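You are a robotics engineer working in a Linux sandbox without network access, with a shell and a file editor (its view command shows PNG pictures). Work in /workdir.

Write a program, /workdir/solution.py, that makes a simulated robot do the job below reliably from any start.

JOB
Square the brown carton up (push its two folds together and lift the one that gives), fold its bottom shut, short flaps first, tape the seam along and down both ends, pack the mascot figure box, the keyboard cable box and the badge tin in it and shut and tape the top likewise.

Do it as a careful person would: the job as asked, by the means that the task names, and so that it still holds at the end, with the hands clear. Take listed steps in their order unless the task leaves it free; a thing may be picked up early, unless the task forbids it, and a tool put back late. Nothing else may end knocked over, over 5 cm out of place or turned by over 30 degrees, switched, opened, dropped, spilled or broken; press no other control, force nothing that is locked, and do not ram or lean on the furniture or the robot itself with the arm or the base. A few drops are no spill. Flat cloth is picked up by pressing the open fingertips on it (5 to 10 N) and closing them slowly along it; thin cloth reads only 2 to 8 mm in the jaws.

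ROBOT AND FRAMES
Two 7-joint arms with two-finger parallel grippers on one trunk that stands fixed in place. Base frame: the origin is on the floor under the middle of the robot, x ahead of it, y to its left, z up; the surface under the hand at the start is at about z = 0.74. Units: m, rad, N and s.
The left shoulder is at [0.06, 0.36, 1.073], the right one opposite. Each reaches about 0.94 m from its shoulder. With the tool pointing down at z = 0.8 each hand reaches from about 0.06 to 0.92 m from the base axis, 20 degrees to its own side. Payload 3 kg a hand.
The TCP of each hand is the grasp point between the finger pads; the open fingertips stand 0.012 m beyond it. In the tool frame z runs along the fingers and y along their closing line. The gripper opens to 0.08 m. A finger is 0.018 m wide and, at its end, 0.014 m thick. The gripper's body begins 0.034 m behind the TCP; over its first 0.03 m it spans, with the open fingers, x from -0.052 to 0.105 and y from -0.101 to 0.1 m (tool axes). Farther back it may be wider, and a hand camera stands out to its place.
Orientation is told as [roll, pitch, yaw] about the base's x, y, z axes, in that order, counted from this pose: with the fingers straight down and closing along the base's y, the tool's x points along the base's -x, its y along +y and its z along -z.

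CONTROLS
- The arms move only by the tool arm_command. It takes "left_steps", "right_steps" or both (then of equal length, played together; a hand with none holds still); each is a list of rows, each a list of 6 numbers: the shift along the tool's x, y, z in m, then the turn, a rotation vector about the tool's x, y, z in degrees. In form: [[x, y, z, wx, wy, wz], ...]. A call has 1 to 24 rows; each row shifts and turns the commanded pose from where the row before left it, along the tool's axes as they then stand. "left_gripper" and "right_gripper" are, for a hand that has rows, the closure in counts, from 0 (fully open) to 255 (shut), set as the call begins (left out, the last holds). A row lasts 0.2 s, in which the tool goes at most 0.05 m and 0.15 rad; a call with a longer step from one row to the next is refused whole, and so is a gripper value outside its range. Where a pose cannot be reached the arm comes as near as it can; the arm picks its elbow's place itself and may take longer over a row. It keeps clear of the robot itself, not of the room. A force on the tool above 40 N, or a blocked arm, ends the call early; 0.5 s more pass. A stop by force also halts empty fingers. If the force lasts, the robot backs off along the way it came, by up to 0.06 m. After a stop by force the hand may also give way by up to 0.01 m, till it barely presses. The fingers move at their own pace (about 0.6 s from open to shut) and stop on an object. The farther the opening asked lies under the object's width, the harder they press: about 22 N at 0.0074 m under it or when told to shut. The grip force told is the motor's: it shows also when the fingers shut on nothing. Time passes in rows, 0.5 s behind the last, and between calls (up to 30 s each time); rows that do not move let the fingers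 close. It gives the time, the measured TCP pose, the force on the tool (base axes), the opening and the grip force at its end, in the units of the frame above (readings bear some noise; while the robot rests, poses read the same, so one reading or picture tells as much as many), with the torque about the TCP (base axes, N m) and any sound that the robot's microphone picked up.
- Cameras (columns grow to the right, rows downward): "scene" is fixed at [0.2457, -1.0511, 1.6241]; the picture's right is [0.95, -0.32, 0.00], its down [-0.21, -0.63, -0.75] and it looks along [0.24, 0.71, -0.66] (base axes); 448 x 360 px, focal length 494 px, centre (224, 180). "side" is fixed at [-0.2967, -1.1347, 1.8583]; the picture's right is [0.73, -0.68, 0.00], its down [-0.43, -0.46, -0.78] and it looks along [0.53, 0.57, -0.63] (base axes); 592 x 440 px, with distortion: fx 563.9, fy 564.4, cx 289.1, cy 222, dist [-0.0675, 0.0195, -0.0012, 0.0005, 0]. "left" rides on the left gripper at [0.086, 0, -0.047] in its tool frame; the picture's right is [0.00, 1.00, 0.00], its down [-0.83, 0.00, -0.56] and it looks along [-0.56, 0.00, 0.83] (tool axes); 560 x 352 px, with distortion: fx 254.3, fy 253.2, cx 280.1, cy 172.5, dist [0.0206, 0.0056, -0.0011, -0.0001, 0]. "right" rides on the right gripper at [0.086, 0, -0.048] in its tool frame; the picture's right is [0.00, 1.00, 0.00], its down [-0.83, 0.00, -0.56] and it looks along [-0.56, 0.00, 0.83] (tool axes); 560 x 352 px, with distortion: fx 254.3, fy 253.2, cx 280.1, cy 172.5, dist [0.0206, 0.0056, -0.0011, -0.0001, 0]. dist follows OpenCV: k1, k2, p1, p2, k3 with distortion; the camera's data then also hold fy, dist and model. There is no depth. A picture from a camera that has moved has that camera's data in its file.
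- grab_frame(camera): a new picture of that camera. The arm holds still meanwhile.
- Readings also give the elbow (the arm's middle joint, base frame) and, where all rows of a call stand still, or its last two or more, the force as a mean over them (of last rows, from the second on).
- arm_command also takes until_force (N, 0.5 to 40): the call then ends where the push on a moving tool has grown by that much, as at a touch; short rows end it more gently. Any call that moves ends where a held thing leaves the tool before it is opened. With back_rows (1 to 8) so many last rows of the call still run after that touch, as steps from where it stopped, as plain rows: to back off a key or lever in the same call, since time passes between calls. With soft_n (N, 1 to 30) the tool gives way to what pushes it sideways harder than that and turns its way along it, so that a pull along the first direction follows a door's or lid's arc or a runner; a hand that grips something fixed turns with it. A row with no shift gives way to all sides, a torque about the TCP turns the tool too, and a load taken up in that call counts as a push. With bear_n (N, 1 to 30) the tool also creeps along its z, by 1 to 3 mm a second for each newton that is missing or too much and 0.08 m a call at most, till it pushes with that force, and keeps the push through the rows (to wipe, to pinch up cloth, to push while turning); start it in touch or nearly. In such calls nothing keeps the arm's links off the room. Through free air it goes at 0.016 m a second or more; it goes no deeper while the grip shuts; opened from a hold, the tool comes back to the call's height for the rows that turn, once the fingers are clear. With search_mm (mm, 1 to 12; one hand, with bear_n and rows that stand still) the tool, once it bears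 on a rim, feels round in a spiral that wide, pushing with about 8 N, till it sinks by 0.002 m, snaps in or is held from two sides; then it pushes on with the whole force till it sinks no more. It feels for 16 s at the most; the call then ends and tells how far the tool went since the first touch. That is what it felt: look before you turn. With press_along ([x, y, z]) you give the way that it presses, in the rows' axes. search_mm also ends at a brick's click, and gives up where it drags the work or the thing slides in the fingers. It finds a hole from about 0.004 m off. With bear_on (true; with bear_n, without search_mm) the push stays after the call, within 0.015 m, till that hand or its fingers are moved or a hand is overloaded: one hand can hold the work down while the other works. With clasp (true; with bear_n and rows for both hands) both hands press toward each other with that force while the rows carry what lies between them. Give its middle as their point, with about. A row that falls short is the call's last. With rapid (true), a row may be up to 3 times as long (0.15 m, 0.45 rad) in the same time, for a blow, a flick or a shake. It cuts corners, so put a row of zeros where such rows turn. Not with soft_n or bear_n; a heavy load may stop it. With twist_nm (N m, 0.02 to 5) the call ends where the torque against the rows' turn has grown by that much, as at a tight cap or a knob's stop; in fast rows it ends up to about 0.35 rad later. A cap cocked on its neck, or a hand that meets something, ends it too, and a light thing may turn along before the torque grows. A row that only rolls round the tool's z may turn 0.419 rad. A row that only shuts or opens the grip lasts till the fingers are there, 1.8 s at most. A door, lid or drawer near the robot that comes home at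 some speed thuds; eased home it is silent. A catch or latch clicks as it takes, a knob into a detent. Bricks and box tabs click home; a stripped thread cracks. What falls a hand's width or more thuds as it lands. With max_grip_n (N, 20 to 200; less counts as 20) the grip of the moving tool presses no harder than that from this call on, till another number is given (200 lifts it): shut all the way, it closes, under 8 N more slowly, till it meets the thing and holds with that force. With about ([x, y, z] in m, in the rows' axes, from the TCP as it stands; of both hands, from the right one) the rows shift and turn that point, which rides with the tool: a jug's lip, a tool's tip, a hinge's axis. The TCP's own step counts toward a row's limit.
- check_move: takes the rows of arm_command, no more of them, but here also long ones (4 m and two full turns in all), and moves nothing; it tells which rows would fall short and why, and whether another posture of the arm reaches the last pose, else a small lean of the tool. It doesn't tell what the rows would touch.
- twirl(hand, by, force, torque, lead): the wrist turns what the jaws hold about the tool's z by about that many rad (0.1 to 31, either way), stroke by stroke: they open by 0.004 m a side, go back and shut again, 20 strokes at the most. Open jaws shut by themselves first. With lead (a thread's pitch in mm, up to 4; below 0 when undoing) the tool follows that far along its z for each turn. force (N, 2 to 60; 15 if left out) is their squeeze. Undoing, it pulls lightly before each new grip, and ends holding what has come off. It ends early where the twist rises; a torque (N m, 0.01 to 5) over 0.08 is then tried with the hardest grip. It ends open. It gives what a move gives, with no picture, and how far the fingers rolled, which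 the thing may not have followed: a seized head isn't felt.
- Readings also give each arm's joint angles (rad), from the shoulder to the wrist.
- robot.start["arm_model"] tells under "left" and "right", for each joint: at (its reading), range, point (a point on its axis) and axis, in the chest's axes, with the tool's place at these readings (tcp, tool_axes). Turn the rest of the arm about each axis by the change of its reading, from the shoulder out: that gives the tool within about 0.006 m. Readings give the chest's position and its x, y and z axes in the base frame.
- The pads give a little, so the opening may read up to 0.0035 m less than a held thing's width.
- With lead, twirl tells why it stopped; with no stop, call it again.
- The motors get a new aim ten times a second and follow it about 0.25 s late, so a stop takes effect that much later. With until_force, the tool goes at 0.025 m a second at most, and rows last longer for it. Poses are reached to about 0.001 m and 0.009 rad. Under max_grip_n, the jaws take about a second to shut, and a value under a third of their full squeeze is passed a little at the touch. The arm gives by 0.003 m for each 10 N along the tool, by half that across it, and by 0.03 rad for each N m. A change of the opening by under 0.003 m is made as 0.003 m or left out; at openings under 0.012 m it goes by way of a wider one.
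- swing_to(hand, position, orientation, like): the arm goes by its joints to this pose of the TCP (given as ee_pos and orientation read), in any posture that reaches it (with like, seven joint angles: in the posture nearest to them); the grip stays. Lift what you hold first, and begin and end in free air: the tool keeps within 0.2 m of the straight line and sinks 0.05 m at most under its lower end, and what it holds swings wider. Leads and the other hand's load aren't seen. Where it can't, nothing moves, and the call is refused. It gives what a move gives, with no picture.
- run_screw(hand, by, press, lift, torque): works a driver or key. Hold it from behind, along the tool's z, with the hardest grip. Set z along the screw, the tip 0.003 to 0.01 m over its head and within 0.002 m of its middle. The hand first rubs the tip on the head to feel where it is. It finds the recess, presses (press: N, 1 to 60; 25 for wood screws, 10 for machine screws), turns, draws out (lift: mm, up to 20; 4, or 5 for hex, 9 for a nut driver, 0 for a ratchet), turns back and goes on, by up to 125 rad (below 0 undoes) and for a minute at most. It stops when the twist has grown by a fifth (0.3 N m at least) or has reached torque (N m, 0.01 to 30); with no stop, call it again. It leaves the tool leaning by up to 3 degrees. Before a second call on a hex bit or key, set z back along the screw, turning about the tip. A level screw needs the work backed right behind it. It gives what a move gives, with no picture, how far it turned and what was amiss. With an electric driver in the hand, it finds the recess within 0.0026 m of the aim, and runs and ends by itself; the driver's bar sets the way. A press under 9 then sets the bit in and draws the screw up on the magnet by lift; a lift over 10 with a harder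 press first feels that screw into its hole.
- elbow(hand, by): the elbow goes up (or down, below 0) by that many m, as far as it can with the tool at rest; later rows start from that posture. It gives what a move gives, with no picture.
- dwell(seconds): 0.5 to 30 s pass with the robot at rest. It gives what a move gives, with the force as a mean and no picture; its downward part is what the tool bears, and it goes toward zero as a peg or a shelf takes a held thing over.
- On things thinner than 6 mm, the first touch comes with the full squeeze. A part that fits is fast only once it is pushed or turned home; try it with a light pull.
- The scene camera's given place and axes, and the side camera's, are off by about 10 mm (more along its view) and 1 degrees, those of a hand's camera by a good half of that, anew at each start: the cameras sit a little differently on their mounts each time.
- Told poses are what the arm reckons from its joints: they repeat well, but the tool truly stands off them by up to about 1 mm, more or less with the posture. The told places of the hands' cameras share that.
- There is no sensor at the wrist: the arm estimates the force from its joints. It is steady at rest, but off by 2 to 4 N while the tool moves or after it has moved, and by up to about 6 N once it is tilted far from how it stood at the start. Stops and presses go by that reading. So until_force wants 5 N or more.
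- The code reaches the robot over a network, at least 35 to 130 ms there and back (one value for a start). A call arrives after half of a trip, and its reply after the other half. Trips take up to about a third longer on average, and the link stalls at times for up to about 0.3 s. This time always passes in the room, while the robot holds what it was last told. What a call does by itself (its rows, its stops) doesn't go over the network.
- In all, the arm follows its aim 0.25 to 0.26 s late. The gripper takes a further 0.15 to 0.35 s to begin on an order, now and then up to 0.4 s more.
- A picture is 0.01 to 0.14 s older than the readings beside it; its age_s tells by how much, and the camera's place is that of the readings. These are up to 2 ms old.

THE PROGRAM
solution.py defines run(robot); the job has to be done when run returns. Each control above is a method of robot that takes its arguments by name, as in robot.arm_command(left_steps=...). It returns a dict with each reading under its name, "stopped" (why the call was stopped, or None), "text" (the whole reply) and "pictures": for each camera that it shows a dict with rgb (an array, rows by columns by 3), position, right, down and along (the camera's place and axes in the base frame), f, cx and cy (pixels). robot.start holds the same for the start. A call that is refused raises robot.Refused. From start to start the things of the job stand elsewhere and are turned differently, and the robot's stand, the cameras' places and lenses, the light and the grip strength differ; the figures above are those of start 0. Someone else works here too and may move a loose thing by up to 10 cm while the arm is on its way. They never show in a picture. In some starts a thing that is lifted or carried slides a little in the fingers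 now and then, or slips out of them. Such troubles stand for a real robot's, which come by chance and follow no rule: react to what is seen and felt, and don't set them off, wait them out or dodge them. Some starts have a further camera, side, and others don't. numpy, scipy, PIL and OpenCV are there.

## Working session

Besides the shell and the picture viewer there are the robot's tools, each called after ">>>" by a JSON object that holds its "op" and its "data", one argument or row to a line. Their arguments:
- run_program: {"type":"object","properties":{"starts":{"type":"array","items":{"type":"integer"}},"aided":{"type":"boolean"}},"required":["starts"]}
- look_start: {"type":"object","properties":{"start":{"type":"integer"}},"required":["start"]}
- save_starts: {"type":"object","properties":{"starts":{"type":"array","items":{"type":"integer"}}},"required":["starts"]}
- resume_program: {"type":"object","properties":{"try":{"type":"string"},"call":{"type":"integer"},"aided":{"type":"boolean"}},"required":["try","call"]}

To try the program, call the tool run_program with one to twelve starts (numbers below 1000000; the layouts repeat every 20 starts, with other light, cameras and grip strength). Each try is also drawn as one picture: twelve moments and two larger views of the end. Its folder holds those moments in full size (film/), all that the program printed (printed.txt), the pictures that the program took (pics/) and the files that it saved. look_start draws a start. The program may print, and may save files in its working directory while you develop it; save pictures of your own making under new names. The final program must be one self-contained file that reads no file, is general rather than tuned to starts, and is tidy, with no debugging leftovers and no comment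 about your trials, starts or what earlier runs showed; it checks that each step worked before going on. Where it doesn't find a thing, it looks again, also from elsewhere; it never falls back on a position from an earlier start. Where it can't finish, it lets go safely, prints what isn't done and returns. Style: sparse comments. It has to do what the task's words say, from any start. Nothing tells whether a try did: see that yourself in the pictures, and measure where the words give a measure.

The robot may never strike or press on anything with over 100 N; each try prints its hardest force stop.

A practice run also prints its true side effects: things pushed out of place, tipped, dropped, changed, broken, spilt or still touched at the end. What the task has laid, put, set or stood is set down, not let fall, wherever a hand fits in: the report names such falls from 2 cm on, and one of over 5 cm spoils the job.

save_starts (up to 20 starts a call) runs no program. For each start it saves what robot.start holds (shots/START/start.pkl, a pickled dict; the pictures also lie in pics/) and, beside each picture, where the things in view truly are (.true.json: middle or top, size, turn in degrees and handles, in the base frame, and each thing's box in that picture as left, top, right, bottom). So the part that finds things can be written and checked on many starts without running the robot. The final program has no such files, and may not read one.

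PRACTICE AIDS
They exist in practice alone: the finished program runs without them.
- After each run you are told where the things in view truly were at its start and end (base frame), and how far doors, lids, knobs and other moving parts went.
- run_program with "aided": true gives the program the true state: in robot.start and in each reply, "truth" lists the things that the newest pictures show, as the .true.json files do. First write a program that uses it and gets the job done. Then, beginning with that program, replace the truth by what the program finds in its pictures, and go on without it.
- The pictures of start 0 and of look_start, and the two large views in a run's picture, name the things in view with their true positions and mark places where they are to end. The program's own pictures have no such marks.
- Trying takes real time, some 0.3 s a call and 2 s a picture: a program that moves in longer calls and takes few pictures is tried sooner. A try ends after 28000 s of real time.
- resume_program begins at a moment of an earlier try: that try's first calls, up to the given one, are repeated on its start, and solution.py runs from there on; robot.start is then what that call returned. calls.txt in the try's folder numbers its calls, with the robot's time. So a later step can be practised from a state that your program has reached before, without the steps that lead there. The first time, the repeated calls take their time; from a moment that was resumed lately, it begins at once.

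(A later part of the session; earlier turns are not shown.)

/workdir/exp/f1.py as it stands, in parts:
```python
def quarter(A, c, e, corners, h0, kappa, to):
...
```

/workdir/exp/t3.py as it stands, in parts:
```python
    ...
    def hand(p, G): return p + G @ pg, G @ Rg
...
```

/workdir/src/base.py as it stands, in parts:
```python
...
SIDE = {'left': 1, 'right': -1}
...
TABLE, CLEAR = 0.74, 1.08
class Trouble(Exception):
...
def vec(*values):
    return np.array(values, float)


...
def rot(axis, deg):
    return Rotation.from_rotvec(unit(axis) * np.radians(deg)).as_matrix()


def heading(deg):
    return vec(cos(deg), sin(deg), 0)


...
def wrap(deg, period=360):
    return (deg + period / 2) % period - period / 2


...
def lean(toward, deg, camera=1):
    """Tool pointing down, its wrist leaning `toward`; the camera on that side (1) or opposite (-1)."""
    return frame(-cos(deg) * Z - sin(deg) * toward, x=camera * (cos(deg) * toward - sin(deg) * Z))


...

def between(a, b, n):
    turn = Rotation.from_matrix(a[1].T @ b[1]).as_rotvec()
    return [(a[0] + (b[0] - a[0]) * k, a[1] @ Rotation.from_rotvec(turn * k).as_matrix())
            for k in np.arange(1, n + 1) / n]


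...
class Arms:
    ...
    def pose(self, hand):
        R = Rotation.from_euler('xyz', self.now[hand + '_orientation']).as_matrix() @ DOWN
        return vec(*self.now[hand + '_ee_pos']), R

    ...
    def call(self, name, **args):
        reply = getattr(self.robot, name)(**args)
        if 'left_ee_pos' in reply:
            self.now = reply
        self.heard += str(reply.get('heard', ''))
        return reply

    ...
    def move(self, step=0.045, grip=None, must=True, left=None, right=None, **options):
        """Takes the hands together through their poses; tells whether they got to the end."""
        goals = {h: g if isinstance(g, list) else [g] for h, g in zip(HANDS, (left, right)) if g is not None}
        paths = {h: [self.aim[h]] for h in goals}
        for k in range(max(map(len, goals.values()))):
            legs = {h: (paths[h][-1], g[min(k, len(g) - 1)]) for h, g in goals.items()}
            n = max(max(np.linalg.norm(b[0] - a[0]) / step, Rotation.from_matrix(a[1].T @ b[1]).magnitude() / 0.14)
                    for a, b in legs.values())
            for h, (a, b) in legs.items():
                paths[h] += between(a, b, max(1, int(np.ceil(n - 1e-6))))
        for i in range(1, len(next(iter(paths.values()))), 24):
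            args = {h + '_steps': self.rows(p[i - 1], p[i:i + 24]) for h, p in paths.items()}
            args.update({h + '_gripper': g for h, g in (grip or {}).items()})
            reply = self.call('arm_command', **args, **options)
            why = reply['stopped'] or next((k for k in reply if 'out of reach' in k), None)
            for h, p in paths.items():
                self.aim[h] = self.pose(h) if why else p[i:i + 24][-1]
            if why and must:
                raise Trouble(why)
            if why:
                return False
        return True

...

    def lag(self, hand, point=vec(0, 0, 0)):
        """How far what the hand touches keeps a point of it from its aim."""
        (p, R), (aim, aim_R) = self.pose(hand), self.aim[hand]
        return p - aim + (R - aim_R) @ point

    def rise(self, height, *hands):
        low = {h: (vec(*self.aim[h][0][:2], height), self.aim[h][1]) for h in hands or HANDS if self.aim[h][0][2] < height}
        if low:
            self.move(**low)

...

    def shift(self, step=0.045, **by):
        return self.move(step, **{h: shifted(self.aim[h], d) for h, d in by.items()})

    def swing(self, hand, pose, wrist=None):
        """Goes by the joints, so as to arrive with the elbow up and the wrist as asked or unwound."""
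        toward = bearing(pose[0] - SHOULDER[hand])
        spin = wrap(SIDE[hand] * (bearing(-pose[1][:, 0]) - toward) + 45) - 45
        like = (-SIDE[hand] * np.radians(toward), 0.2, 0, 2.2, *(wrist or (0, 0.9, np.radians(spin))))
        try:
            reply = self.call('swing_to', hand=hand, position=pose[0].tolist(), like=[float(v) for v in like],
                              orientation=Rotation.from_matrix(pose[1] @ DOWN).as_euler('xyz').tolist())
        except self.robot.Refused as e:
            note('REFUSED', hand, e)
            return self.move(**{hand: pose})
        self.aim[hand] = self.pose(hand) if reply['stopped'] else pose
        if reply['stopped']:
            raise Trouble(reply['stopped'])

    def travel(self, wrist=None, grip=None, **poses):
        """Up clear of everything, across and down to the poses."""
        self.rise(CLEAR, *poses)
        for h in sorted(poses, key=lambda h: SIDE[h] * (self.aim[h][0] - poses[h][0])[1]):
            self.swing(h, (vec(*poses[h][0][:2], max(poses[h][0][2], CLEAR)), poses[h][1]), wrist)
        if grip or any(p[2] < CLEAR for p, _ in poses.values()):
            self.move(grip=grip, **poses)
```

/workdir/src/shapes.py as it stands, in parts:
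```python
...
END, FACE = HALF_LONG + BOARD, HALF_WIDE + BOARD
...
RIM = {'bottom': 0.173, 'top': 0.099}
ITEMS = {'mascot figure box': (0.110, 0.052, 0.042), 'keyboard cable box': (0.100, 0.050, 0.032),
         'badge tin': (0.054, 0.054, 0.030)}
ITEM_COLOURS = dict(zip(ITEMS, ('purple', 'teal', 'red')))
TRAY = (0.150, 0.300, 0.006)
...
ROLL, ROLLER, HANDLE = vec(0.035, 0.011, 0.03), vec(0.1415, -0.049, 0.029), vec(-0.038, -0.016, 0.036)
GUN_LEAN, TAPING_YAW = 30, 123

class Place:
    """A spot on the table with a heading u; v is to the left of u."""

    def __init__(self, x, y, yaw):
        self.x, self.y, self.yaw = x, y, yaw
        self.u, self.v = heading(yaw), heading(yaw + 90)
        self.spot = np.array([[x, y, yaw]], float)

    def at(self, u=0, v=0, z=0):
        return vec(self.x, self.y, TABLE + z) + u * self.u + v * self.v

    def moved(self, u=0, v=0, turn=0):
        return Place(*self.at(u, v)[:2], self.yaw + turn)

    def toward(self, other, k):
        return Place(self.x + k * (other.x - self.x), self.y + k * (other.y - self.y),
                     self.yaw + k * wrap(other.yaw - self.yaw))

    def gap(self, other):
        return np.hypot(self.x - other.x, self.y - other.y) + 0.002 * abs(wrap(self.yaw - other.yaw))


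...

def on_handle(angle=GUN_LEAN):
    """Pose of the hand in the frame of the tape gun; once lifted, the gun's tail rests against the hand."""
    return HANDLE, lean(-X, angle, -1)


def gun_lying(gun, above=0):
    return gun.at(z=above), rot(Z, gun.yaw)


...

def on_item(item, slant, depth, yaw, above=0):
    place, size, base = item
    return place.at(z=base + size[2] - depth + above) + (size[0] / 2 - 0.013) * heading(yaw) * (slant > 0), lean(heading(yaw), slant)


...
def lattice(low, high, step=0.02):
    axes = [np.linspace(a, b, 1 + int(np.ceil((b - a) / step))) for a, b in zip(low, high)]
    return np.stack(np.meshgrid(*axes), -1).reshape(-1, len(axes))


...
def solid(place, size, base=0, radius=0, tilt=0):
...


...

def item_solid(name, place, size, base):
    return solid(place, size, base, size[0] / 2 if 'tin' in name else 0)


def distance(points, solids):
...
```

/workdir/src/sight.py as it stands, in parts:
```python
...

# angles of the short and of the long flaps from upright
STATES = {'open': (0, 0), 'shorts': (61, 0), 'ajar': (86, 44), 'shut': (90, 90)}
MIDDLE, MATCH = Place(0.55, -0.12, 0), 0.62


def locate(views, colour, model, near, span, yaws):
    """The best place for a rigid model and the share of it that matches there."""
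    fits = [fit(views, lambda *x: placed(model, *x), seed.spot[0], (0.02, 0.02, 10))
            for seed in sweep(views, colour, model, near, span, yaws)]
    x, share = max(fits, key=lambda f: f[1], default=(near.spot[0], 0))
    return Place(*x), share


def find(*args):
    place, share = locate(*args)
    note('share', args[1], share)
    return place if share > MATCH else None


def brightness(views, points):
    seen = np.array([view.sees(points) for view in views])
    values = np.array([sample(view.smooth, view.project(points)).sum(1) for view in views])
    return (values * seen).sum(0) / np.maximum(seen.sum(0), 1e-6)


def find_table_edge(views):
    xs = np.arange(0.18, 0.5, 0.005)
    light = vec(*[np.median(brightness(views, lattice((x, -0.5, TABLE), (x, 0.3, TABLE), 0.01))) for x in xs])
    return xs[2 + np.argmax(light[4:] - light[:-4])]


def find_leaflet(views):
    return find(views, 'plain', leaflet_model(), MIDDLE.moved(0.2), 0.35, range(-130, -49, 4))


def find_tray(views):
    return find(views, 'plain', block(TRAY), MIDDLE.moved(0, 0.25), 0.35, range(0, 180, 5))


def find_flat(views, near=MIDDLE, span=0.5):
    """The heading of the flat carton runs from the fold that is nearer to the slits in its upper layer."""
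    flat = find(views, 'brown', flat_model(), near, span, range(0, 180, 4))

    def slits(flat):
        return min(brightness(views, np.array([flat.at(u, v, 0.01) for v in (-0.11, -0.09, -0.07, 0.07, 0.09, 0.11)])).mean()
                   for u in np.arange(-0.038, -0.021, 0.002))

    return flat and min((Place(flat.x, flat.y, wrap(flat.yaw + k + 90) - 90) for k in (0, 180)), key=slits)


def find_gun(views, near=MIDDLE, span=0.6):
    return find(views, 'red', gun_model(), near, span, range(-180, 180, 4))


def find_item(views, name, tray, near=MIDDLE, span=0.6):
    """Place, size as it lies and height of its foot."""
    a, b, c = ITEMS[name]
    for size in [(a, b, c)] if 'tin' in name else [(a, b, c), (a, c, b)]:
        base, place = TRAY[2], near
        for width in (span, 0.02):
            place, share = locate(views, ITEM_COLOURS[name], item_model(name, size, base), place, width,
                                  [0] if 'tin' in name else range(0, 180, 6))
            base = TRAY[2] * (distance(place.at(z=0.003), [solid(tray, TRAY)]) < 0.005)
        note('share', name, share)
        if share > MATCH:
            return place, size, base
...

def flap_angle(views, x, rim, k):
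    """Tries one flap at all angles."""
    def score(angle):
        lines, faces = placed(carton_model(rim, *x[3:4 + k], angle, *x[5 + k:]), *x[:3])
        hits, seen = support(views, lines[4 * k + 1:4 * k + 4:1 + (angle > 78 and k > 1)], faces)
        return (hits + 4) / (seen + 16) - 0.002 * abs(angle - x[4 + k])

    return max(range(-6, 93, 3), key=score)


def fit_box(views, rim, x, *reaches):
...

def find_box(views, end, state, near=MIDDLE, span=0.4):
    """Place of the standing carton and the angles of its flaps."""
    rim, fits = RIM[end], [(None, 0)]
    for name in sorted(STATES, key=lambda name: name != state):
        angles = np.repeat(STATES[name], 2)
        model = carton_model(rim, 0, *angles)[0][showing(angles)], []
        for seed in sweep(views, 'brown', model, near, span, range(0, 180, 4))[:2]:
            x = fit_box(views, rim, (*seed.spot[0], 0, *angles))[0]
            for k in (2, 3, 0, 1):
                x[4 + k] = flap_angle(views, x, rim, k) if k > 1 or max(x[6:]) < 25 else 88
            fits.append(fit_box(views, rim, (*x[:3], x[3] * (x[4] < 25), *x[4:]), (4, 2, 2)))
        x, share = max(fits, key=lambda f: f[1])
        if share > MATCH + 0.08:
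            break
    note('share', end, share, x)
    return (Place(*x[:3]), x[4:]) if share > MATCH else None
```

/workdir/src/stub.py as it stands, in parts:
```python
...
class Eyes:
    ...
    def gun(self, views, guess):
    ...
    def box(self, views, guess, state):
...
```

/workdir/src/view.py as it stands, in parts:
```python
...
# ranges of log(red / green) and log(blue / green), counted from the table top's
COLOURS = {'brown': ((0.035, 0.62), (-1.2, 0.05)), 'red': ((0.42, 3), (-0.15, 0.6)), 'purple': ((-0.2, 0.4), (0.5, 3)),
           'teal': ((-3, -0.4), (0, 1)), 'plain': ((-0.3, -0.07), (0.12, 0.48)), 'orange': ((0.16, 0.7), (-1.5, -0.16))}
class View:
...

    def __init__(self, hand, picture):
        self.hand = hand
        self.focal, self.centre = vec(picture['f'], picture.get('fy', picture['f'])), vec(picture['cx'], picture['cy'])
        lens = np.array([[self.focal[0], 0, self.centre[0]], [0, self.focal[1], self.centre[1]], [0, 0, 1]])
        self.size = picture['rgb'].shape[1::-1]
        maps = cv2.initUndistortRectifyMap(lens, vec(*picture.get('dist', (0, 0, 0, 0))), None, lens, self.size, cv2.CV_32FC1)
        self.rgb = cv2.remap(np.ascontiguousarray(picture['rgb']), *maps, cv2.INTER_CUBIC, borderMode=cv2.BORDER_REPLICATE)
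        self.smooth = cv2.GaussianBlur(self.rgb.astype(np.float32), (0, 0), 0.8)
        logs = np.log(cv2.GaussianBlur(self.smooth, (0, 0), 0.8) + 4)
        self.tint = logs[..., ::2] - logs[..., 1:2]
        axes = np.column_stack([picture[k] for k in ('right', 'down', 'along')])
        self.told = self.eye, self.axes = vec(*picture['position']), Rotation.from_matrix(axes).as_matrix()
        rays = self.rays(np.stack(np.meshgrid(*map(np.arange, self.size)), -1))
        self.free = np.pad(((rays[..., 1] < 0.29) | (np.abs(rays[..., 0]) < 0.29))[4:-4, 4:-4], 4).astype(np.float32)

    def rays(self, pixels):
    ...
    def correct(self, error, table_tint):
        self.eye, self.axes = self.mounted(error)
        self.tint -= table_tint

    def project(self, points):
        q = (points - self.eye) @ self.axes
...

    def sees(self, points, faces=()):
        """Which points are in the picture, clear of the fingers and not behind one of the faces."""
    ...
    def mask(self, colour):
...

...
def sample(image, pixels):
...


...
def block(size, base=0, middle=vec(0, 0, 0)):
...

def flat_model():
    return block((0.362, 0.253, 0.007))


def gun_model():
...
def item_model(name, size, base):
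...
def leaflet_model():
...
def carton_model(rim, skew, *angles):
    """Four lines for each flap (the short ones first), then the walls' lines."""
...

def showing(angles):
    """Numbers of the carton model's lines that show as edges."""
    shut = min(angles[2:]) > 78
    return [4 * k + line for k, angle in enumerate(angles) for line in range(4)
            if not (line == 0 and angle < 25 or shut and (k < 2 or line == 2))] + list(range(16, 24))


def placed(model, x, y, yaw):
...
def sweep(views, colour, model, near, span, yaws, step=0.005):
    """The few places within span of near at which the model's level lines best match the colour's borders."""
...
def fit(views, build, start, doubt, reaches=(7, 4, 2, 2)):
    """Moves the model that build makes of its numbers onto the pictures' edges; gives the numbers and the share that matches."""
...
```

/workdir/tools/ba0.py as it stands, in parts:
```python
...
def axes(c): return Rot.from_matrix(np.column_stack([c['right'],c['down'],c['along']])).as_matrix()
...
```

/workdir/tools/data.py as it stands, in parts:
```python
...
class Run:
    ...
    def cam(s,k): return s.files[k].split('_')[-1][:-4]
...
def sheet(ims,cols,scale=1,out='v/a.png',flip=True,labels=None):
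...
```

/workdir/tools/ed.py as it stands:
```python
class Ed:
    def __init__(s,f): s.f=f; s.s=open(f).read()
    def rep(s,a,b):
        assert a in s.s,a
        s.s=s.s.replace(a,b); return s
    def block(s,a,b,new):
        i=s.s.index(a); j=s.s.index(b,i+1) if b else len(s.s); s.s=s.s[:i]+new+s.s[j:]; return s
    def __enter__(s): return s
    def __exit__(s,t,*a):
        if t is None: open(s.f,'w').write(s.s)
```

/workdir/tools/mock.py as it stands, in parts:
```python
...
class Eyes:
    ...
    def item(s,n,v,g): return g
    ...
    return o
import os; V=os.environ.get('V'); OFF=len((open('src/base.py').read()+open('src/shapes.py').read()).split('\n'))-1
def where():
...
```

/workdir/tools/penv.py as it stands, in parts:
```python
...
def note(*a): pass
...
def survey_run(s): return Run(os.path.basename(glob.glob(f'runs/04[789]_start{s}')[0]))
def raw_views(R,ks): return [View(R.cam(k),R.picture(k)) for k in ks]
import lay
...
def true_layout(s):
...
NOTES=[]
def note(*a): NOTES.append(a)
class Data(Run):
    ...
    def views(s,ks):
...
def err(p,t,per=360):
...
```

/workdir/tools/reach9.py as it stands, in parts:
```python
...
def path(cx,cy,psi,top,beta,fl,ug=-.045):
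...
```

```bash
cd /workdir && for t in beside pressed lifted diamond stood " pinch " shorts "far pinched" "near pinched" creased held hop clasp turned placed picked laid; do echo "-- $t"; grep -h -- "$t" runs/071_start*/notes.txt | grep -v "lifted \[[^]]*\] \[[^]]*\] 2[12]\." | sed -e 's/ C\[.*//' -e 's/  */ /g' -e 's/\[ /[/g' -e 's/\. / /g' -e 's/\.\]/]/g' -e 's/^[0-9]* [a-z]* *[a-z]* *//' -e 's/| t=[0-9]* //' | awk 'NR%1==0' | head -15 | tr '\n' ';'; echo; done
```

```text
-- beside
[0.7 -0.7 0.1] [-0 -0.7 0.8] F[-0 -1 1][1 0 2];[0.6 0.3 0.9] [-0.2 0.4 0.6] F[1 -1 2][-1 -0 0];[-0.2 0.2 0 ] [0 0.3 0.6] F[-1 0 0][0 1 0];[0.7 -0.8 0.4] [0.2 0.3 -0 ] F[1 -1 -0][1 1 -0];[-0.2 -0.6 -0.5] [-0.6 0.2 -0 ] F[0 -0 2][0 0 -3];
-- pressed
[7 11.7 -0.4] [-3.3 -11.9 0.6] F[6 23 3][-8 -23 6];[4.6 12.6 0.9] [-3.3 -9.9 -0.2] F[8 24 4][-8 -27 4];[-2.2 10.1 0.1] [2.6 -9.7 1.4] F[-7 27 9][7 -24 3];[-0.5 9 -0.4] [1.6 -9.5 -0 ] F[-2 26 5][3 -28 1];[-2.1 7.7 -0.3] [1.9 -9.8 1.5] F[-9 23 10][8 -24 -2];
-- lifted
[2.2 1.1 -0.5] [-1 -1.9 0.1] F[2 2 0][-2 -4 1];[0.9 2.2 -0.1] [-1 -1.2 0.1] F[2 4 2][-1 -4 -1];[0.2 1.5 -0.5] [0.4 -1.4 -0.1] F[1 3 -1][2 -3 2];[-0.2 0.9 -0.7] [0.5 -1.2 -0.4] F[1 2 -2][1 -4 0];[-0.6 1 -0.8] [0.1 -1.2 0.9] F[-2 2 2][3 -6 -2];
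-- diamond
[2.1 1.9 1 ] [-0.5 -2.3 2.7] F[4 5 3][-4 -4 6];[1.8 3.2 1.8] [-0.7 -2.5 2.5] F[1 7 4][-3 -4 6];[0.3 3.5 1.7] [0.9 -2.2 2.4] F[2 6 3][-1 -6 5];[1.3 2.7 1.5] [0.8 -2.7 2 ] F[-1 9 2][-1 -8 6];[0.5 2.1 1.8] [-0 -2.6 2.6] F[-0 7 2][-0 -8 6];
-- stood
[0.9 1.4 -0.4] [0.1 -2.3 0.7] F[1 6 1][0 -4 3];[2.1 3.1 0.4] [0.1 -1.8 0.7] F[-1 6 4][-2 -2 4];[2.1 2 0.1] [0 -2.7 -0.3] F[2 6 -0][-0 -4 -0];[2.1 1.6 0.4] [0.3 -2.3 0.1] F[4 7 -3][-2 -9 2];[1.5 1.9 1 ] [-0.7 -2.7 0.6] F[-2 6 4][-1 -9 3];
--  pinch 
0.003 F[1 0 -0][-2 -0 1];0.003 F[-1 -0 1][-2 -0 1];0.003 F[-1 0 2][-1 0 1];0.003 F[1 -1 3][1 0 -1];0.003 F[2 0 3][-0 -1 -2];0.003 F[0 -0 -0][0 1 0];0.003 F[0 -1 -0][0 2 -0];0.003 F[0 -2 -0][0 0 1];0.003 F[2 -1 0][0 0 -0];0.003 F[0 -1 -0][1 -0 0];0.003 F[0 -3 1][1 -0 -3];0.003 F[-1 -1 0][1 0 -3];0.003 F[1 0 1][1 0 -1];0.003 F[-1 2 2][-1 -0 0];
-- shorts
[-0.1 -1.5 4.8] [0.7 0.5 2.9] F[-1 -0 8][-0 -0 10];[0.4 -1.8 5.4] [0.2 0.5 3.1] F[-1 -0 10][-1 1 9];[0.6 -1.9 4.6] [0.9 0.1 2.9] F[-1 -0 10][0 0 6];[0.5 -1.6 4.2] [0.7 1.1 2.4] F[-2 -1 8][1 0 6];[0.3 -1.9 4.9] [0.4 0.6 2.6] F[2 -2 8][0 2 7];[0.8 -3.6 9.2] [0.5 0.8 2.7] F[-2 -4 16][-2 2 8];[0.4 -1.5 4.1] [0.7 0.9 3.6] F[-0 -1 6][1 0 7];[0.7 -1.6 4 ] [0.7 0.9 3.2] F[0 -1 8][-1 -0 8];[0.3 -1.1 4.2] [0.5 0.8 2.8] F[-1 -1 8][2 -3 4];[0.3 -2.9 8.2] [0.4 0.2 3.2] F[-3 1 17][-2 -2 7];
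-- far pinched
0.003 [-0 0.1 1.5] F[4 2 1][-2 1 5];0.003 [0.6 -0.2 0.9] F[2 2 0][-2 2 5];0.003 [0.1 -0 0.9] F[-0 2 3][-1 -1 5];0.003 [-0.1 -0.2 1.6] F[-2 2 3][-1 -0 3];0.003 [-0.1 -0.2 0.6] F[2 -2 -1][0 1 5];0.003 [0.4 0.2 0.7] F[2 -3 -1][-2 2 7];0.003 [0 0.4 1.2] F[-0 -2 -3][1 2 3];0.003 [0.2 0.4 0.8] F[-1 -1 -3][2 -0 4];0.003 [0 0.5 0.9] F[-1 -1 -2][0 2 4];0.003 [0.3 0.1 1.3] F[-4 -0 -2][-0 -2 3];
-- near pinched
0.003 F[2 1 4][-1 2 1];0.003 F[4 3 4][1 1 2];0.003 F[-0 1 9][-1 2 2];0.003 F[-1 0 8][-1 2 -0];0.003 F[-0 -2 2][3 3 -2];0.003 F[-0 0 5][2 1 -2];0.003 F[-3 -3 -0][0 -0 -2];0.003 F[-1 0 -1][0 0 -1];0.003 F[-1 -2 4][-2 -4 -2];0.003 F[-2 -2 5][1 -2 -1];
-- creased
[-2.2 -0 4.2] [2.1 -0.1 4.1] F[-5 3 8][3 1 11];[-1.5 0.1 4 ] [1.9 -0.1 4 ] F[-2 3 8][1 4 10];[-1.2 -0.1 4.1] [1.9 -0.4 4 ] F[-6 2 14][4 0 8];[-1.2 -0.1 4.1] [2 -0.3 3.9] F[-3 4 13][4 4 8];[-1.7 -0.4 4.3] [1.8 -0.2 3.6] F[-3 1 10][4 1 9];[-2.3 -0.4 4.4] [1.7 -0.6 3.6] F[-2 2 9][5 1 8];[-1.5 -0.4 4 ] [1.8 -0.1 4.3] F[-4 -0 9][2 0 8];[-1.7 0.1 4.4] [1.8 -0.1 4.1] F[-4 -0 6][2 2 10];[-1 -0.2 4.8] [2 -0 4.7] F[-5 2 10][3 0 10];[-1.7 -0.3 4.8] [2.1 -0.4 4.4] F[-4 3 11][3 2 8];
-- held
[0.8 -0.8 7.7] F[-1 3 13][-1 1 -4];[0.9 -0.6 8 ] F[-1 4 14][-1 2 -4];[0.4 -0.6 7.5] F[-5 4 15][-1 0 -5];[0.2 -0.9 7.9] F[-4 4 17][-3 1 -5];[0.7 -0.2 7.7] F[-3 6 19][0 0 -4];[0.2 0.3 7.8] F[-5 5 18][-1 0 -5];[0.5 -0.2 7.7] F[-4 6 19][-0 1 -6];[1 -0.3 7.5] F[-2 1 15][3 2 -7];[0.5 -0.5 7.8] F[-2 1 12][4 2 -6];[0.4 -0.1 7.6] F[-2 2 16][3 2 -7];[0.2 0.4 7.4] F[-4 2 18][0 -1 -5];[0.4 -0.2 8.2] F[-2 1 15][0 -0 -4];[0.7 -0.9 7.7] F[-2 -0 17][1 -1 -4];[0.9 -0.4 8 ] F[-3 4 16][-2 -2 -5];[0.6 -0.7 8.1] F[-2 1 14][-0 -2 -6];
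-- hop
[0.4 -0 5.2] F[-1 3 10][-3 0 -2];[0.6 -0.4 4.7] F[-2 1 10][-1 -1 1];[0.5 -0.8 5 ] F[-0 2 8][-1 1 -4];[-0 -0.1 4.7] F[-2 3 12][-1 1 2];[-0.1 0.1 4.7] F[-2 2 13][-1 0 -3];[0.4 -0.3 4.8] F[0 2 12][-0 1 -6];[0.5 0.2 4.7] F[-1 3 11][-1 1 -2];[-0.1 -0.5 4.7] F[-1 2 8][3 2 -5];[0.1 -0.4 4.8] F[-1 -1 9][4 2 -7];[0.2 0.6 4.7] F[-2 2 11][3 2 -7];[0.6 0.8 4.9] F[-2 -0 9][0 -1 -5];[0.4 0.4 5 ] F[-3 -0 10][1 1 -2];[-0.1 -0.2 4.4] F[-4 1 11][-0 0 2];[0.5 0.2 5 ] F[-2 2 9][-1 -4 -4];[-0.4 -0.2 5.2] F[-4 0 9][-1 -2 -1];
-- clasp
[1.2 4 0.4] [0.8 -4.4 0.8] F[3 10 2][-1 -8 1];[1.8 3 -0.6] [1.7 -5.8 0.4] F[1 11 4][-0 -8 1];[0.6 4.1 0.7] [1.2 -5.3 0.2] F[-2 11 7][-2 -7 2];[1.4 3.9 -0.5] [2.1 -6.1 -0.1] F[-1 6 6][-0 -7 2];[0.7 3.8 0.3] [0.3 -5.5 0.2] F[1 9 3][2 -9 -1];[2.2 4.6 0 ] [0.5 -5.4 -0.5] F[3 6 3][-0 -8 -1];[0.9 4.2 0.8] [0 -4.5 0.2] F[-2 9 -1][0 -11 0];[0.6 4 0.4] [1.7 -4.9 -0 ] F[-4 8 -1][0 -11 2];[0.7 3.5 -0 ] [0.6 -4.6 0.7] F[-3 5 1][-2 -12 -1];[1.6 3.4 0.3] [2.2 -4.8 -0.3] F[-3 8 2][-2 -13 -2];
-- turned
[-1.1 0.8 -0.1] [0.9 -1.2 0.7] F[-1 3 -1][0 -3 2];[2.6 2.1 0.8] [-1.4 -1.1 -0.5] F[2 4 1][-4 -4 3];[2.8 2.8 0.8] [-1.4 -0.8 -0.3] F[3 2 0][-6 -3 2];[0.5 1.4 -0.6] [0.4 -1.3 0.2] F[-1 2 2][0 -3 -1];[2.6 3.9 0.3] [0.3 -4.6 0.9] F[2 9 1][1 -6 0];[3.7 3.7 -0.5] [1.1 -4.8 0.8] F[4 9 2][-3 -7 1];[0.2 1.3 -0.7] [1.2 -1.7 0.4] F[-1 5 -1][2 -3 2];[2.6 2.6 0.6] [-2 0.3 -0.2] F[2 3 -0][-4 -3 3];[3.2 2.1 0.8] [-1.6 -0.8 0.1] F[4 4 1][-4 -3 1];[-1.4 0.9 -1 ] [1.2 -1.9 0.8] F[-4 5 3][3 -4 0];[2.6 2.4 0.2] [-2 -1.1 -0.3] F[5 5 2][-4 -3 0];[3 3 0.8] [-1.7 -1.4 -0.1] F[6 4 3][-5 -4 -1];[-0.1 2.2 -0 ] [0.6 -1.7 -0.1] F[0 4 2][0 -3 -2];[1.9 4.6 -0.6] [0.7 -5 0.4] F[-1 9 4][0 -6 1];[2.5 4.8 -0.5] [1 -4.8 -0.5] F[-1 8 4][-2 -4 2];
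-- placed
figure box [-38.5 -13.2 95.5] F[-0 1 -1][1 2 2];cable box [-37.7 15.9 93.5] F[-1 1 3][-2 1 1];tin [-40.1 -4 87.9] F[-1 -0 1][0 1 2];figure box [-38 -13.3 95.2] F[1 1 1][1 1 -0];cable box [-37.4 16 93.4] F[-0 2 4][-1 1 -0];tin [-38.8 -3.9 88.2] F[2 0 3][1 2 -1];figure box [-38.2 -13.2 95.2] F[1 -1 1][-0 2 0];cable box [-36.7 17.2 93.5] F[2 -0 1][1 2 2];tin [-39.8 -3.3 88.2] F[1 -1 1][1 2 1];figure box [-38.2 -14.2 94.7] F[0 -2 -0][-0 0 -0];cable box [-38.1 16.4 93.6] F[2 -0 0][1 -0 -1];tin [-39.4 -5.7 88 ] F[1 -2 -0][0 0 -0];figure box [-38 -13 94.8] F[0 -1 2][0 -0 -0];cable box [-37.7 15.7 94.6] F[-1 -1 5][1 0 -3];tin [-39.9 -3.6 89.3] F[-1 -3 2][-1 -0 -2];
-- picked
figure box 0.051 F[-1 1 -3][-1 -0 3];cable box 0.049 F[-1 -1 -0][-0 2 1];tin 0.053 F[-3 -0 -2][-0 0 2];figure box 0.051 F[0 -1 -1][-1 -1 -1];cable box 0.049 F[-1 0 2][1 1 -1];tin 0.053 F[3 -1 2][1 1 -1];figure box 0.051 F[2 -1 -0][-0 2 1];cable box 0.049 F[1 -2 -1][1 4 0];tin 0.053 F[1 -0 -0][1 1 2];figure box 0.051 F[-1 -3 -1][0 1 -1];cable box 0.048 F[-1 -2 -3][-0 1 -0];tin 0.052 F[2 -1 -1][0 1 -0];figure box 0.051 F[-2 -2 0][0 -1 -3];cable box 0.049 F[-1 -0 -3][-1 -2 -2];tin 0.053 F[1 -0 1][0 -0 -3];
-- laid
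[-35.7 -21.5 36.9] F[0 1 2][-3 0 -2];[-36.2 -21.1 36.6] F[0 1 0][-1 1 -3];[-35.4 -21 36.1] F[0 -1 1][-3 1 -0];[-35.8 -21 36.8] F[0 0 0][-1 -0 -1];[-33.8 -23 36.8] F[0 -1 2][-0 -1 -5];[-34.5 -22.2 37.1] F[1 -1 1][-0 -0 -5];[-35.5 -21.5 36.8] F[1 0 2][-1 0 -4];[-36.5 -18.1 36.8] F[0 -0 0][0 2 -3];[-36.8 -15.5 36.4] F[1 -0 0][1 2 -4];[-38.1 -15.9 36.7] F[0 -2 2][1 2 -3];[-29.8 -26.5 37.4] F[0 -1 0][-0 -0 -2];[-31.2 -26.1 36.5] F[0 -2 -0][-2 1 -3];[-33.1 -27 37.5] F[-1 -2 -1][0 1 -2];[-31.1 -26.1 36.5] F[-0 -2 -1][0 -2 -6];[-32.9 -24.8 36.9] F[0 -1 -1][0 -1 -6];
```

```bash
cd /workdir && mkdir -p exp/v1 && cp src/*.py exp/v1/ && cat > /tmp/p1.py <<'E'
import sys; sys.path.insert(0,'tools')
from ed import Ed
with Ed('src/base.py') as e:
    e.rep('''        reply = getattr(self.robot, name)(**args)
''','''        try:
            reply = getattr(self.robot, name)(**args)
        except self.robot.Refused as refusal:
            raise Trouble(str(refusal)) from refusal
''')
    e.rep('''        except self.robot.Refused as e:
            note('REFUSED', hand, e)
''','''        except Trouble:
            note('REFUSED', hand)
''')
    e.block('    def shift(self','    def swing(','''    def pressed_apart(self, direction):
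        return abs((self.lag('left') - self.lag('right')) @ direction)

    def holds(self, hand, width):
        return 0.45 * width < self.width(hand) < width + 0.006

''')
    e.rep('''    def lag(self, hand, point=vec(0, 0, 0)):
        """How far what the hand touches keeps a point of it from its aim."""
        (p, R), (aim, aim_R) = self.pose(hand), self.aim[hand]
        return p - aim + (R - aim_R) @ point
''','''    def lag(self, hand):
        """How far what the hand touches keeps it from its aim."""
        return self.pose(hand)[0] - self.aim[hand][0]
''')
    e.rep('''        self.rise(CLEAR, *poses)
        for h in sorted(poses, key=lambda h: SIDE[h] * (self.aim[h][0] - poses[h][0])[1]):
            self.swing(h, (vec(*poses[h][0][:2], max(poses[h][0][2], CLEAR)), poses[h][1]), wrist)
        if grip or any(p[2] < CLEAR for p, _ in poses.values()):
            self.move(grip=grip, **poses)
''','''        self.rise(CLEAR, *poses)
        for h in sorted(poses, key=lambda h: SIDE[h] * (self.aim[h][0] - poses[h][0])[1]):
            above = vec(*poses[h][0][:2], max(poses[h][0][2], CLEAR)), poses[h][1]
            if np.linalg.norm(above[0] - self.aim[h][0]) > 0.04 or angle_between(above, self.aim[h]) > 0.2:
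                self.swing(h, above, wrist)
        self.move(grip=grip, **poses)
''')
    e.rep('''def between(a, b, n):''','''def angle_between(a, b):
    return Rotation.from_matrix(a[1].T @ b[1]).magnitude()


def between(a, b, n):''')
    e.rep('''            n = max(max(np.linalg.norm(b[0] - a[0]) / step, Rotation.from_matrix(a[1].T @ b[1]).magnitude() / 0.14)
                    for a, b in legs.values())
''','''            n = max(max(np.linalg.norm(b[0] - a[0]) / step, angle_between(a, b) / 0.14) for a, b in legs.values())
''')
with Ed('src/shapes.py') as e:
    e.rep('''    """A spot on the table with a heading u; v is to the left of u."""

    def __init__(self, x, y, yaw):
        self.x, self.y, self.yaw = x, y, yaw
''','''    """A spot on the table with a heading u (v is to the left of u), and what is known of the thing there."""

    def __init__(self, x, y, yaw, **traits):
        self.x, self.y, self.yaw = x, y, yaw
        self.__dict__.update(traits)
''')
    e.rep('''        return Place(*self.at(u, v)[:2], self.yaw + turn)
''','''        return Place(*self.at(u, v)[:2], self.yaw + turn)
''')
    e.rep('''    def gap(self, other):
        return np.hypot(self.x - other.x, self.y - other.y) + 0.002 * abs(wrap(self.yaw - other.yaw))
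''','''    def gap(self, other, period=360):
        return np.hypot(self.x - other.x, self.y - other.y) + 0.002 * abs(wrap(self.yaw - other.yaw, period))
''')
    e.rep('''    place, size, base = item
    return place.at(z=base + size[2] - depth + above) + (size[0] / 2 - 0.013) * heading(yaw) * (slant > 0), lean(heading(yaw), slant)
''','''    toward = heading(yaw)
    return item.at(z=item.base + item.size[2] - depth) + (item.size[0] / 2 - 0.013) * toward * (slant > 0), lean(toward, slant)
''')
    e.rep('def on_item(item, slant, depth, yaw, above=0):','def on_item(item, slant, depth, yaw):')
    e.rep('''def item_solid(name, place, size, base):
    return solid(place, size, base, size[0] / 2 if 'tin' in name else 0)
''','''def item_solid(name, item):
    return solid(item, item.size, item.base, item.size[0] / 2 if 'tin' in name else 0)
''')
    e.block('def on_handle(','def gun_lying','''def on_handle(angle, slid=vec(0, 0, 0), sag=0):
    """Pose of the hand in the frame of the tape gun."""
    return HANDLE + slid, rot(Z, -sag) @ lean(-X, angle, -1)


''')
    e.rep('GUN_LEAN, TAPING_YAW = 30, 123','GUN_LEAN, HANDLE_WIDTH, TAPING_YAW = 26, 0.022, 123')
with Ed('src/view.py') as e:
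    e.rep("'red': ((0.42, 3), (-0.15, 0.6))","'red': ((0.36, 3), (-0.12, 0.6))")
    e.rep('def __init__(self, hand, picture):','def __init__(self, hand, picture, opening=0.08):')
    e.rep('''        self.free = np.pad(((rays[..., 1] < 0.29) | (np.abs(rays[..., 0]) < 0.29))[4:-4, 4:-4], 4).astype(np.float32)
''','''        free = (rays[..., 1] < 0.29) | (np.abs(rays[..., 0]) < 5.1 * opening - 0.12)
        self.free = np.pad(free[4:-4, 4:-4], 4).astype(np.float32)
''')
    e.rep('''        self.tint -= table_tint
''','''        self.tint -= table_tint
        return self
''')
    e.rep('''    return block((0.362, 0.253, 0.007))
''','''    quarter = np.array([(0.181, 0, 0), (0.181, 0.05, 0), (0.1775, 0.051, 0), (0.1775, 0.1262, 0), (0, 0.1262, 0)]) + 0.008 * Z
    return [(quarter[k] * (u, v, 1), quarter[k + 1] * (u, v, 1)) for k in (0, 2, 3) for u in (1, -1) for v in (1, -1)], []
''')
    e.rep('''def showing(angles):''','''def tipped_model():
    """The open carton lying on a long wall, its shut end at the origin and its flaps along v."""
    lines, faces = (part @ rot(X, -90).T for part in carton_model(RIM['top'], 0, 0, 0, 0, 0))
    faces[:, 0] += FACE * Z
    return lines[showing((0, 0, 0, 0))] + FACE * Z, faces


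def showing(angles):''')
with Ed('src/sight.py') as e:
    e.block('# angles of the short','def brightness','''# angles of the short and of the long flaps from upright
STATES = {'open': (0, 0), 'shorts': (61, 0), 'ajar': (86, 44), 'shut': (90, 90)}
MIDDLE, WHOLE_TABLE, NEARBY = Place(0.55, -0.12, 0), 0.55, 0.13
MATCH = 0.6


def locate(views, colour, model, near, span, yaws):
    """The best place for a rigid model, with the share of it that matches there."""
    seeds = sweep(views, colour, model, near, span, yaws) + [near] * (span <= NEARBY)
    fits = [fit(views, lambda *x: placed(model, *x), seed.spot[0], (0.02, 0.02, 10)) for seed in seeds]
    x, share = max(fits, key=lambda f: f[1], default=(near.spot[0], 0))
    note('share', colour, share)
    return Place(*x, share=share)


def if_sure(place, least=MATCH):
    return place if place.share > least else None


''')
    e.block('def find_table_edge','def flap_angle','''def find_table_edge(views):
    xs = np.arange(0.21, 0.5, 0.005)
    light = vec(*[np.median(brightness(views, lattice((x, -0.5, TABLE), (x, 0.3, TABLE), 0.01))) for x in xs])
    return xs[4 + np.argmax(light[4:] - light[:-4])]


def find_leaflet(views):
    return if_sure(locate(views, 'plain', leaflet_model(), MIDDLE.moved(0.2), 0.35, range(-130, -49, 4)))


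def find_tray(views):
    return if_sure(locate(views, 'plain', block(TRAY), MIDDLE.moved(0, 0.25), 0.35, range(0, 180, 5)))


def find_flat(views, near, span):
    """The heading of the flat carton runs from the fold that is nearer to the slits in its upper layer."""
    def slits(yaw):
        flat = Place(found.x, found.y, yaw)
        return min(brightness(views, np.array([flat.at(u, v, 0.01) for v in (-0.11, -0.09, -0.07, 0.07, 0.09, 0.11)])).mean()
                   for u in np.arange(-0.038, -0.021, 0.002))

    found = locate(views, 'brown', flat_model(), near, span, range(0, 180, 4))
    yaw = min((wrap(found.yaw + k + 90) - 90 for k in (0, 180)), key=slits)
    return if_sure(Place(found.x, found.y, yaw, share=found.share, up='flat'), 0.5)


def find_gun(views, near, span):
    return if_sure(locate(views, 'red', gun_model(), near, span, range(-180, 180, 4)))


def find_hold(view, hand):
    """Lean of the hand on the tape gun's handle and how far it has slid there, from the dark ring round the hub."""
    hub, radii = vec(*ROLL[:2], 0.054), np.arange(0.02, 0.054, 0.0002)
    p, R = on_handle(GUN_LEAN + 2)
    points = hub + radii[:, None, None] * np.array([heading(a) for a in range(0, 360, 4)])
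    pixels = view.project(hand[0] + (points - p) @ R @ hand[1].T)
    light = cv2.blur(sample(view.smooth, pixels).sum(-1), (1, 5)) + 10
    dark = light[10:-10] / np.minimum(light[:-20], light[20:])
    spokes = np.flatnonzero(dark.min(0) < 0.75)
    rays = view.rays(pixels[10 + dark.argmin(0)[spokes], spokes]) @ view.axes.T

    def misses(x):
        p, R = on_handle(x[0], x[1:])
        eye, sights = p + R @ hand[1].T @ (view.eye - hand[0]), rays @ hand[1] @ R.T
        off = (np.linalg.norm(eye + sights * (hub[2] - eye[2]) / sights[:, 2:] - hub, axis=1) - 0.037) / 0.0005
        return np.r_[(x - (GUN_LEAN + 2, 0, 0, 0)) / (8, 0.01, 0.005, 0.001), off / (1 + off ** 2) ** 0.35]

    best = least_squares(misses, vec(GUN_LEAN + 2, 0, 0, 0), x_scale=(1, 0.001, 0.001, 0.001))
    note('ring', best.x * (1, 1e3, 1e3, 1e3), (np.abs(best.fun[4:]) < 0.8).sum(), len(spokes))
    return (best.x[0], best.x[1:] * (1, 0, 1)) if (np.abs(best.fun[4:]) < 0.8).sum() > 30 else None


def find_item(views, near, span, name, tray):
    """The place has the size as the thing lies and the height of its foot."""
    a, b, c = ITEMS[name]
    for size in [(a, b, c)] if 'tin' in name else [(a, b, c), (a, c, b)]:
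        base, place = TRAY[2], near
        for width in (span, 0.02):
            place = locate(views, ITEM_COLOURS[name], item_model(name, size, base), place, width,
                           [0] if 'tin' in name else range(0, 180, 6))
            base = TRAY[2] * (not tray or distance(place.at(z=0.003), [solid(tray, TRAY)]) < 0.005)
        if if_sure(place):
            return Place(place.x, place.y, place.yaw * ('tin' not in name), size=size, base=base)
    return None


def shows_inside(view, box, colour):
    """Whether something of the colour is seen through the carton's mouth."""
    mouth = lattice((-0.1, -0.07, RIM['top']), (0.1, 0.07, RIM['top']), 0.003) @ rot(Z, box.yaw).T + box.at()
    area = (sample(view.mask(colour), view.project(mouth)) * view.sees(mouth)).sum() * 0.003 ** 2
    note('inside', colour, area * 1e6)
    return area > 0.00015


''')
    e.block('def find_box(',None,'''def find_standing(views, near, span, end, state):
    """The place has the angles of the flaps: the short ones at +u and -u, then the long ones at +v and -v."""
    rim, fits = RIM[end], [(np.zeros(8), 0)]
    for name in sorted(STATES, key=lambda name: name != state):
        angles = np.repeat(STATES[name], 2)
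        model = carton_model(rim, 0, *angles)[0][showing(angles)], []
        for seed in sweep(views, 'brown', model, near, span, range(0, 180, 4))[:2]:
            x = fit_box(views, rim, (*seed.spot[0], 0, *angles))[0]
            for k in (2, 3, 0, 1):
                x[4 + k] = flap_angle(views, x, rim, k) if k > 1 or max(x[6:]) < 25 else 88
            fits.append(fit_box(views, rim, (*x[:3], x[3] * (x[4] < 25), *x[4:]), (4, 2, 2)))
        x, share = max(fits, key=lambda f: f[1])
        if share > MATCH + 0.1:
            break
    note('share', end, share, x[3:])
    return if_sure(Place(*x[:3], share=share, up=end, flaps=x[4:]))


def find_carton(views, near, span, ways, state):
    """Each way that it may rest is 'flat', 'side', or the end that is up."""
    best = None
    for up in ways:
        if up == 'flat':
            found = find_flat(views, near, span)
        elif up == 'side':
            found = if_sure(locate(views, 'brown', tipped_model(), near, span + 0.05, range(40, 141, 4)))
        else:
            found = find_standing(views, near, span, up, state)
        if found and (not best or found.share > best.share):
            best = Place(found.x, found.y, found.yaw, share=found.share, up=up, flaps=getattr(found, 'flaps', None))
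        if best and best.share > MATCH + 0.1:
            break
    return best


def find_tape(views, box):
    """For the left end and the right: whether tape runs from down its wall to the middle of the seam."""
    top = RIM[box.up] + 0.007
    faces = placed(block((2 * END, 2 * FACE, top)), *box.spot[0])[1]

    def share(path):
        points = np.array([box.at(u, v, z) for u, z in path for v in (-0.008, 0.008)])
        return np.max([view.sees(points, faces) * sample(view.mask('orange'), view.project(points)) for view in views], 0).mean()

    shares = [(share([(s * u, top) for u in np.arange(-0.002, 0.103, 0.002)]),
               share([(s * END, top - z) for z in np.arange(0.01, 0.045, 0.002)])) for s in (1, -1)]
    note('tape', np.array(shares) * 100)
    return [seam > 0.94 and wall > 0.8 for seam, wall in shares]
''')
E
python3 /tmp/p1.py && sed -i 's/View(R.cam(k),R.picture(k))/View(R.cam(k),R.picture(k),getattr(R,"widths",{}).get(k,.08))/' tools/penv.py && cat > /tmp/i.py <<'E'
exec(open('tools/penv.py').read())
ims=[]
for d in sorted(glob.glob('runs/071_*')):
    R=Data(os.path.basename(d)); s=int(d.split('start')[1]); T=true_layout(s); print(d)
    for kind,ks,guess,found,*m in R.looks:
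        if guess is None: continue
        g=Place(*guess); tr=Place(*found); NOTES.clear(); t=time.time()
        if kind=='flat': p=find_flat(R.views(ks),g,.12); print('  ',kind,ks,err(p,tr),[round(float(n[2]),2) for n in NOTES])
        elif kind=='gun': p=find_gun(R.views(ks),g,.12); print('  ',kind,ks,err(p,tr),[round(float(n[2]),2) for n in NOTES])
        elif kind=='box' and len(ks)==1:
            k=min(k for k in R.files if k>ks[0] and R.cam(k)=='left'); v=R.views([k])[0]
            for c in ('purple','teal','red'): shows_inside(v,tr,c)
            print('  inside',[round(n[2]) for n in NOTES]); ims.append(v.rgb)
sheet(ims[:9],3,.66,flip=False)
E
python3 /tmp/i.py
```

```text
runs/071_start0
   flat [18, 19] -1.8,-1.5, 0.2 [0.68]
   flat [26, 27] -1.1,-1.4, 0.4 [0.59]
   flat [34, 35] -1.4,-1.6, 0.4 [0.6]
   gun [135]  0.5,-0.9,-0.0 [0.91]
   gun [208]  0.5,-1.2, 0.4 [0.9]
  inside [1535, 0, 0]
  inside [1521, 418, 0]
  inside [1316, 361, 124]
   gun [423]  0.2,-1.1,-0.2 [0.9]
   gun [496]  0.1,-0.8, 0.4 [0.91]
runs/071_start1
   flat [18, 19]  1.8, 1.4, 0.1 [0.73]
   gun [104]  0.8,-1.8, 0.2 [0.89]
   gun [177]  0.3,-2.5,-0.0 [0.89]
  inside [1267, 0, 0]
  inside [1192, 280, 0]
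  inside [849, 267, 29]
   gun [390]  0.3,-1.5, 0.0 [0.89]
runs/071_start15
   flat [18, 19]  1.5, 0.0,-0.9 [0.76]
   flat [27, 28]  1.2,-1.6,-0.1 [0.71]
   flat [35, 36]  0.0,-1.3, 0.2 [0.66]
   flat [43, 44]  0.0,-1.2, 0.1 [0.66]
   gun [144]  0.3,-2.1, 0.0 [0.91]
   gun [217]  0.3,-2.8, 0.0 [0.91]
  inside [3050, 0, 0]
  inside [1243, 370, 0]
  inside [904, 329, 108]
   gun [432]  1.3,-2.1, 0.3 [0.91]
runs/071_start2
   flat [18, 19]  0.1,-0.8, 0.7 [0.66]
   flat [26, 27]  0.8,-3.0,-0.2 [0.67]
   gun [112]  0.3,-0.3, 0.4 [0.92]
   gun [185]  0.2,-1.4,-0.1 [0.93]
  inside [1626, 0, 7]
  inside [1493, 420, 9]
  inside [1094, 426, 233]
   gun [398]  0.4,-0.9,-0.3 [0.93]
runs/071_start7
   flat [18, 19]  1.4, 0.5, 1.1 [0.71]
   flat [26, 27] -0.2,-1.8,-0.3 [0.74]
   gun [127]  0.6,-1.6,-0.5 [0.91]
   gun [200]  1.6,-1.9, 0.3 [0.92]
  inside [1561, 0, 0]
  inside [1567, 575, 0]
  inside [1432, 536, 61]
   gun [439]  1.5,-1.6,-0.5 [0.92]
```

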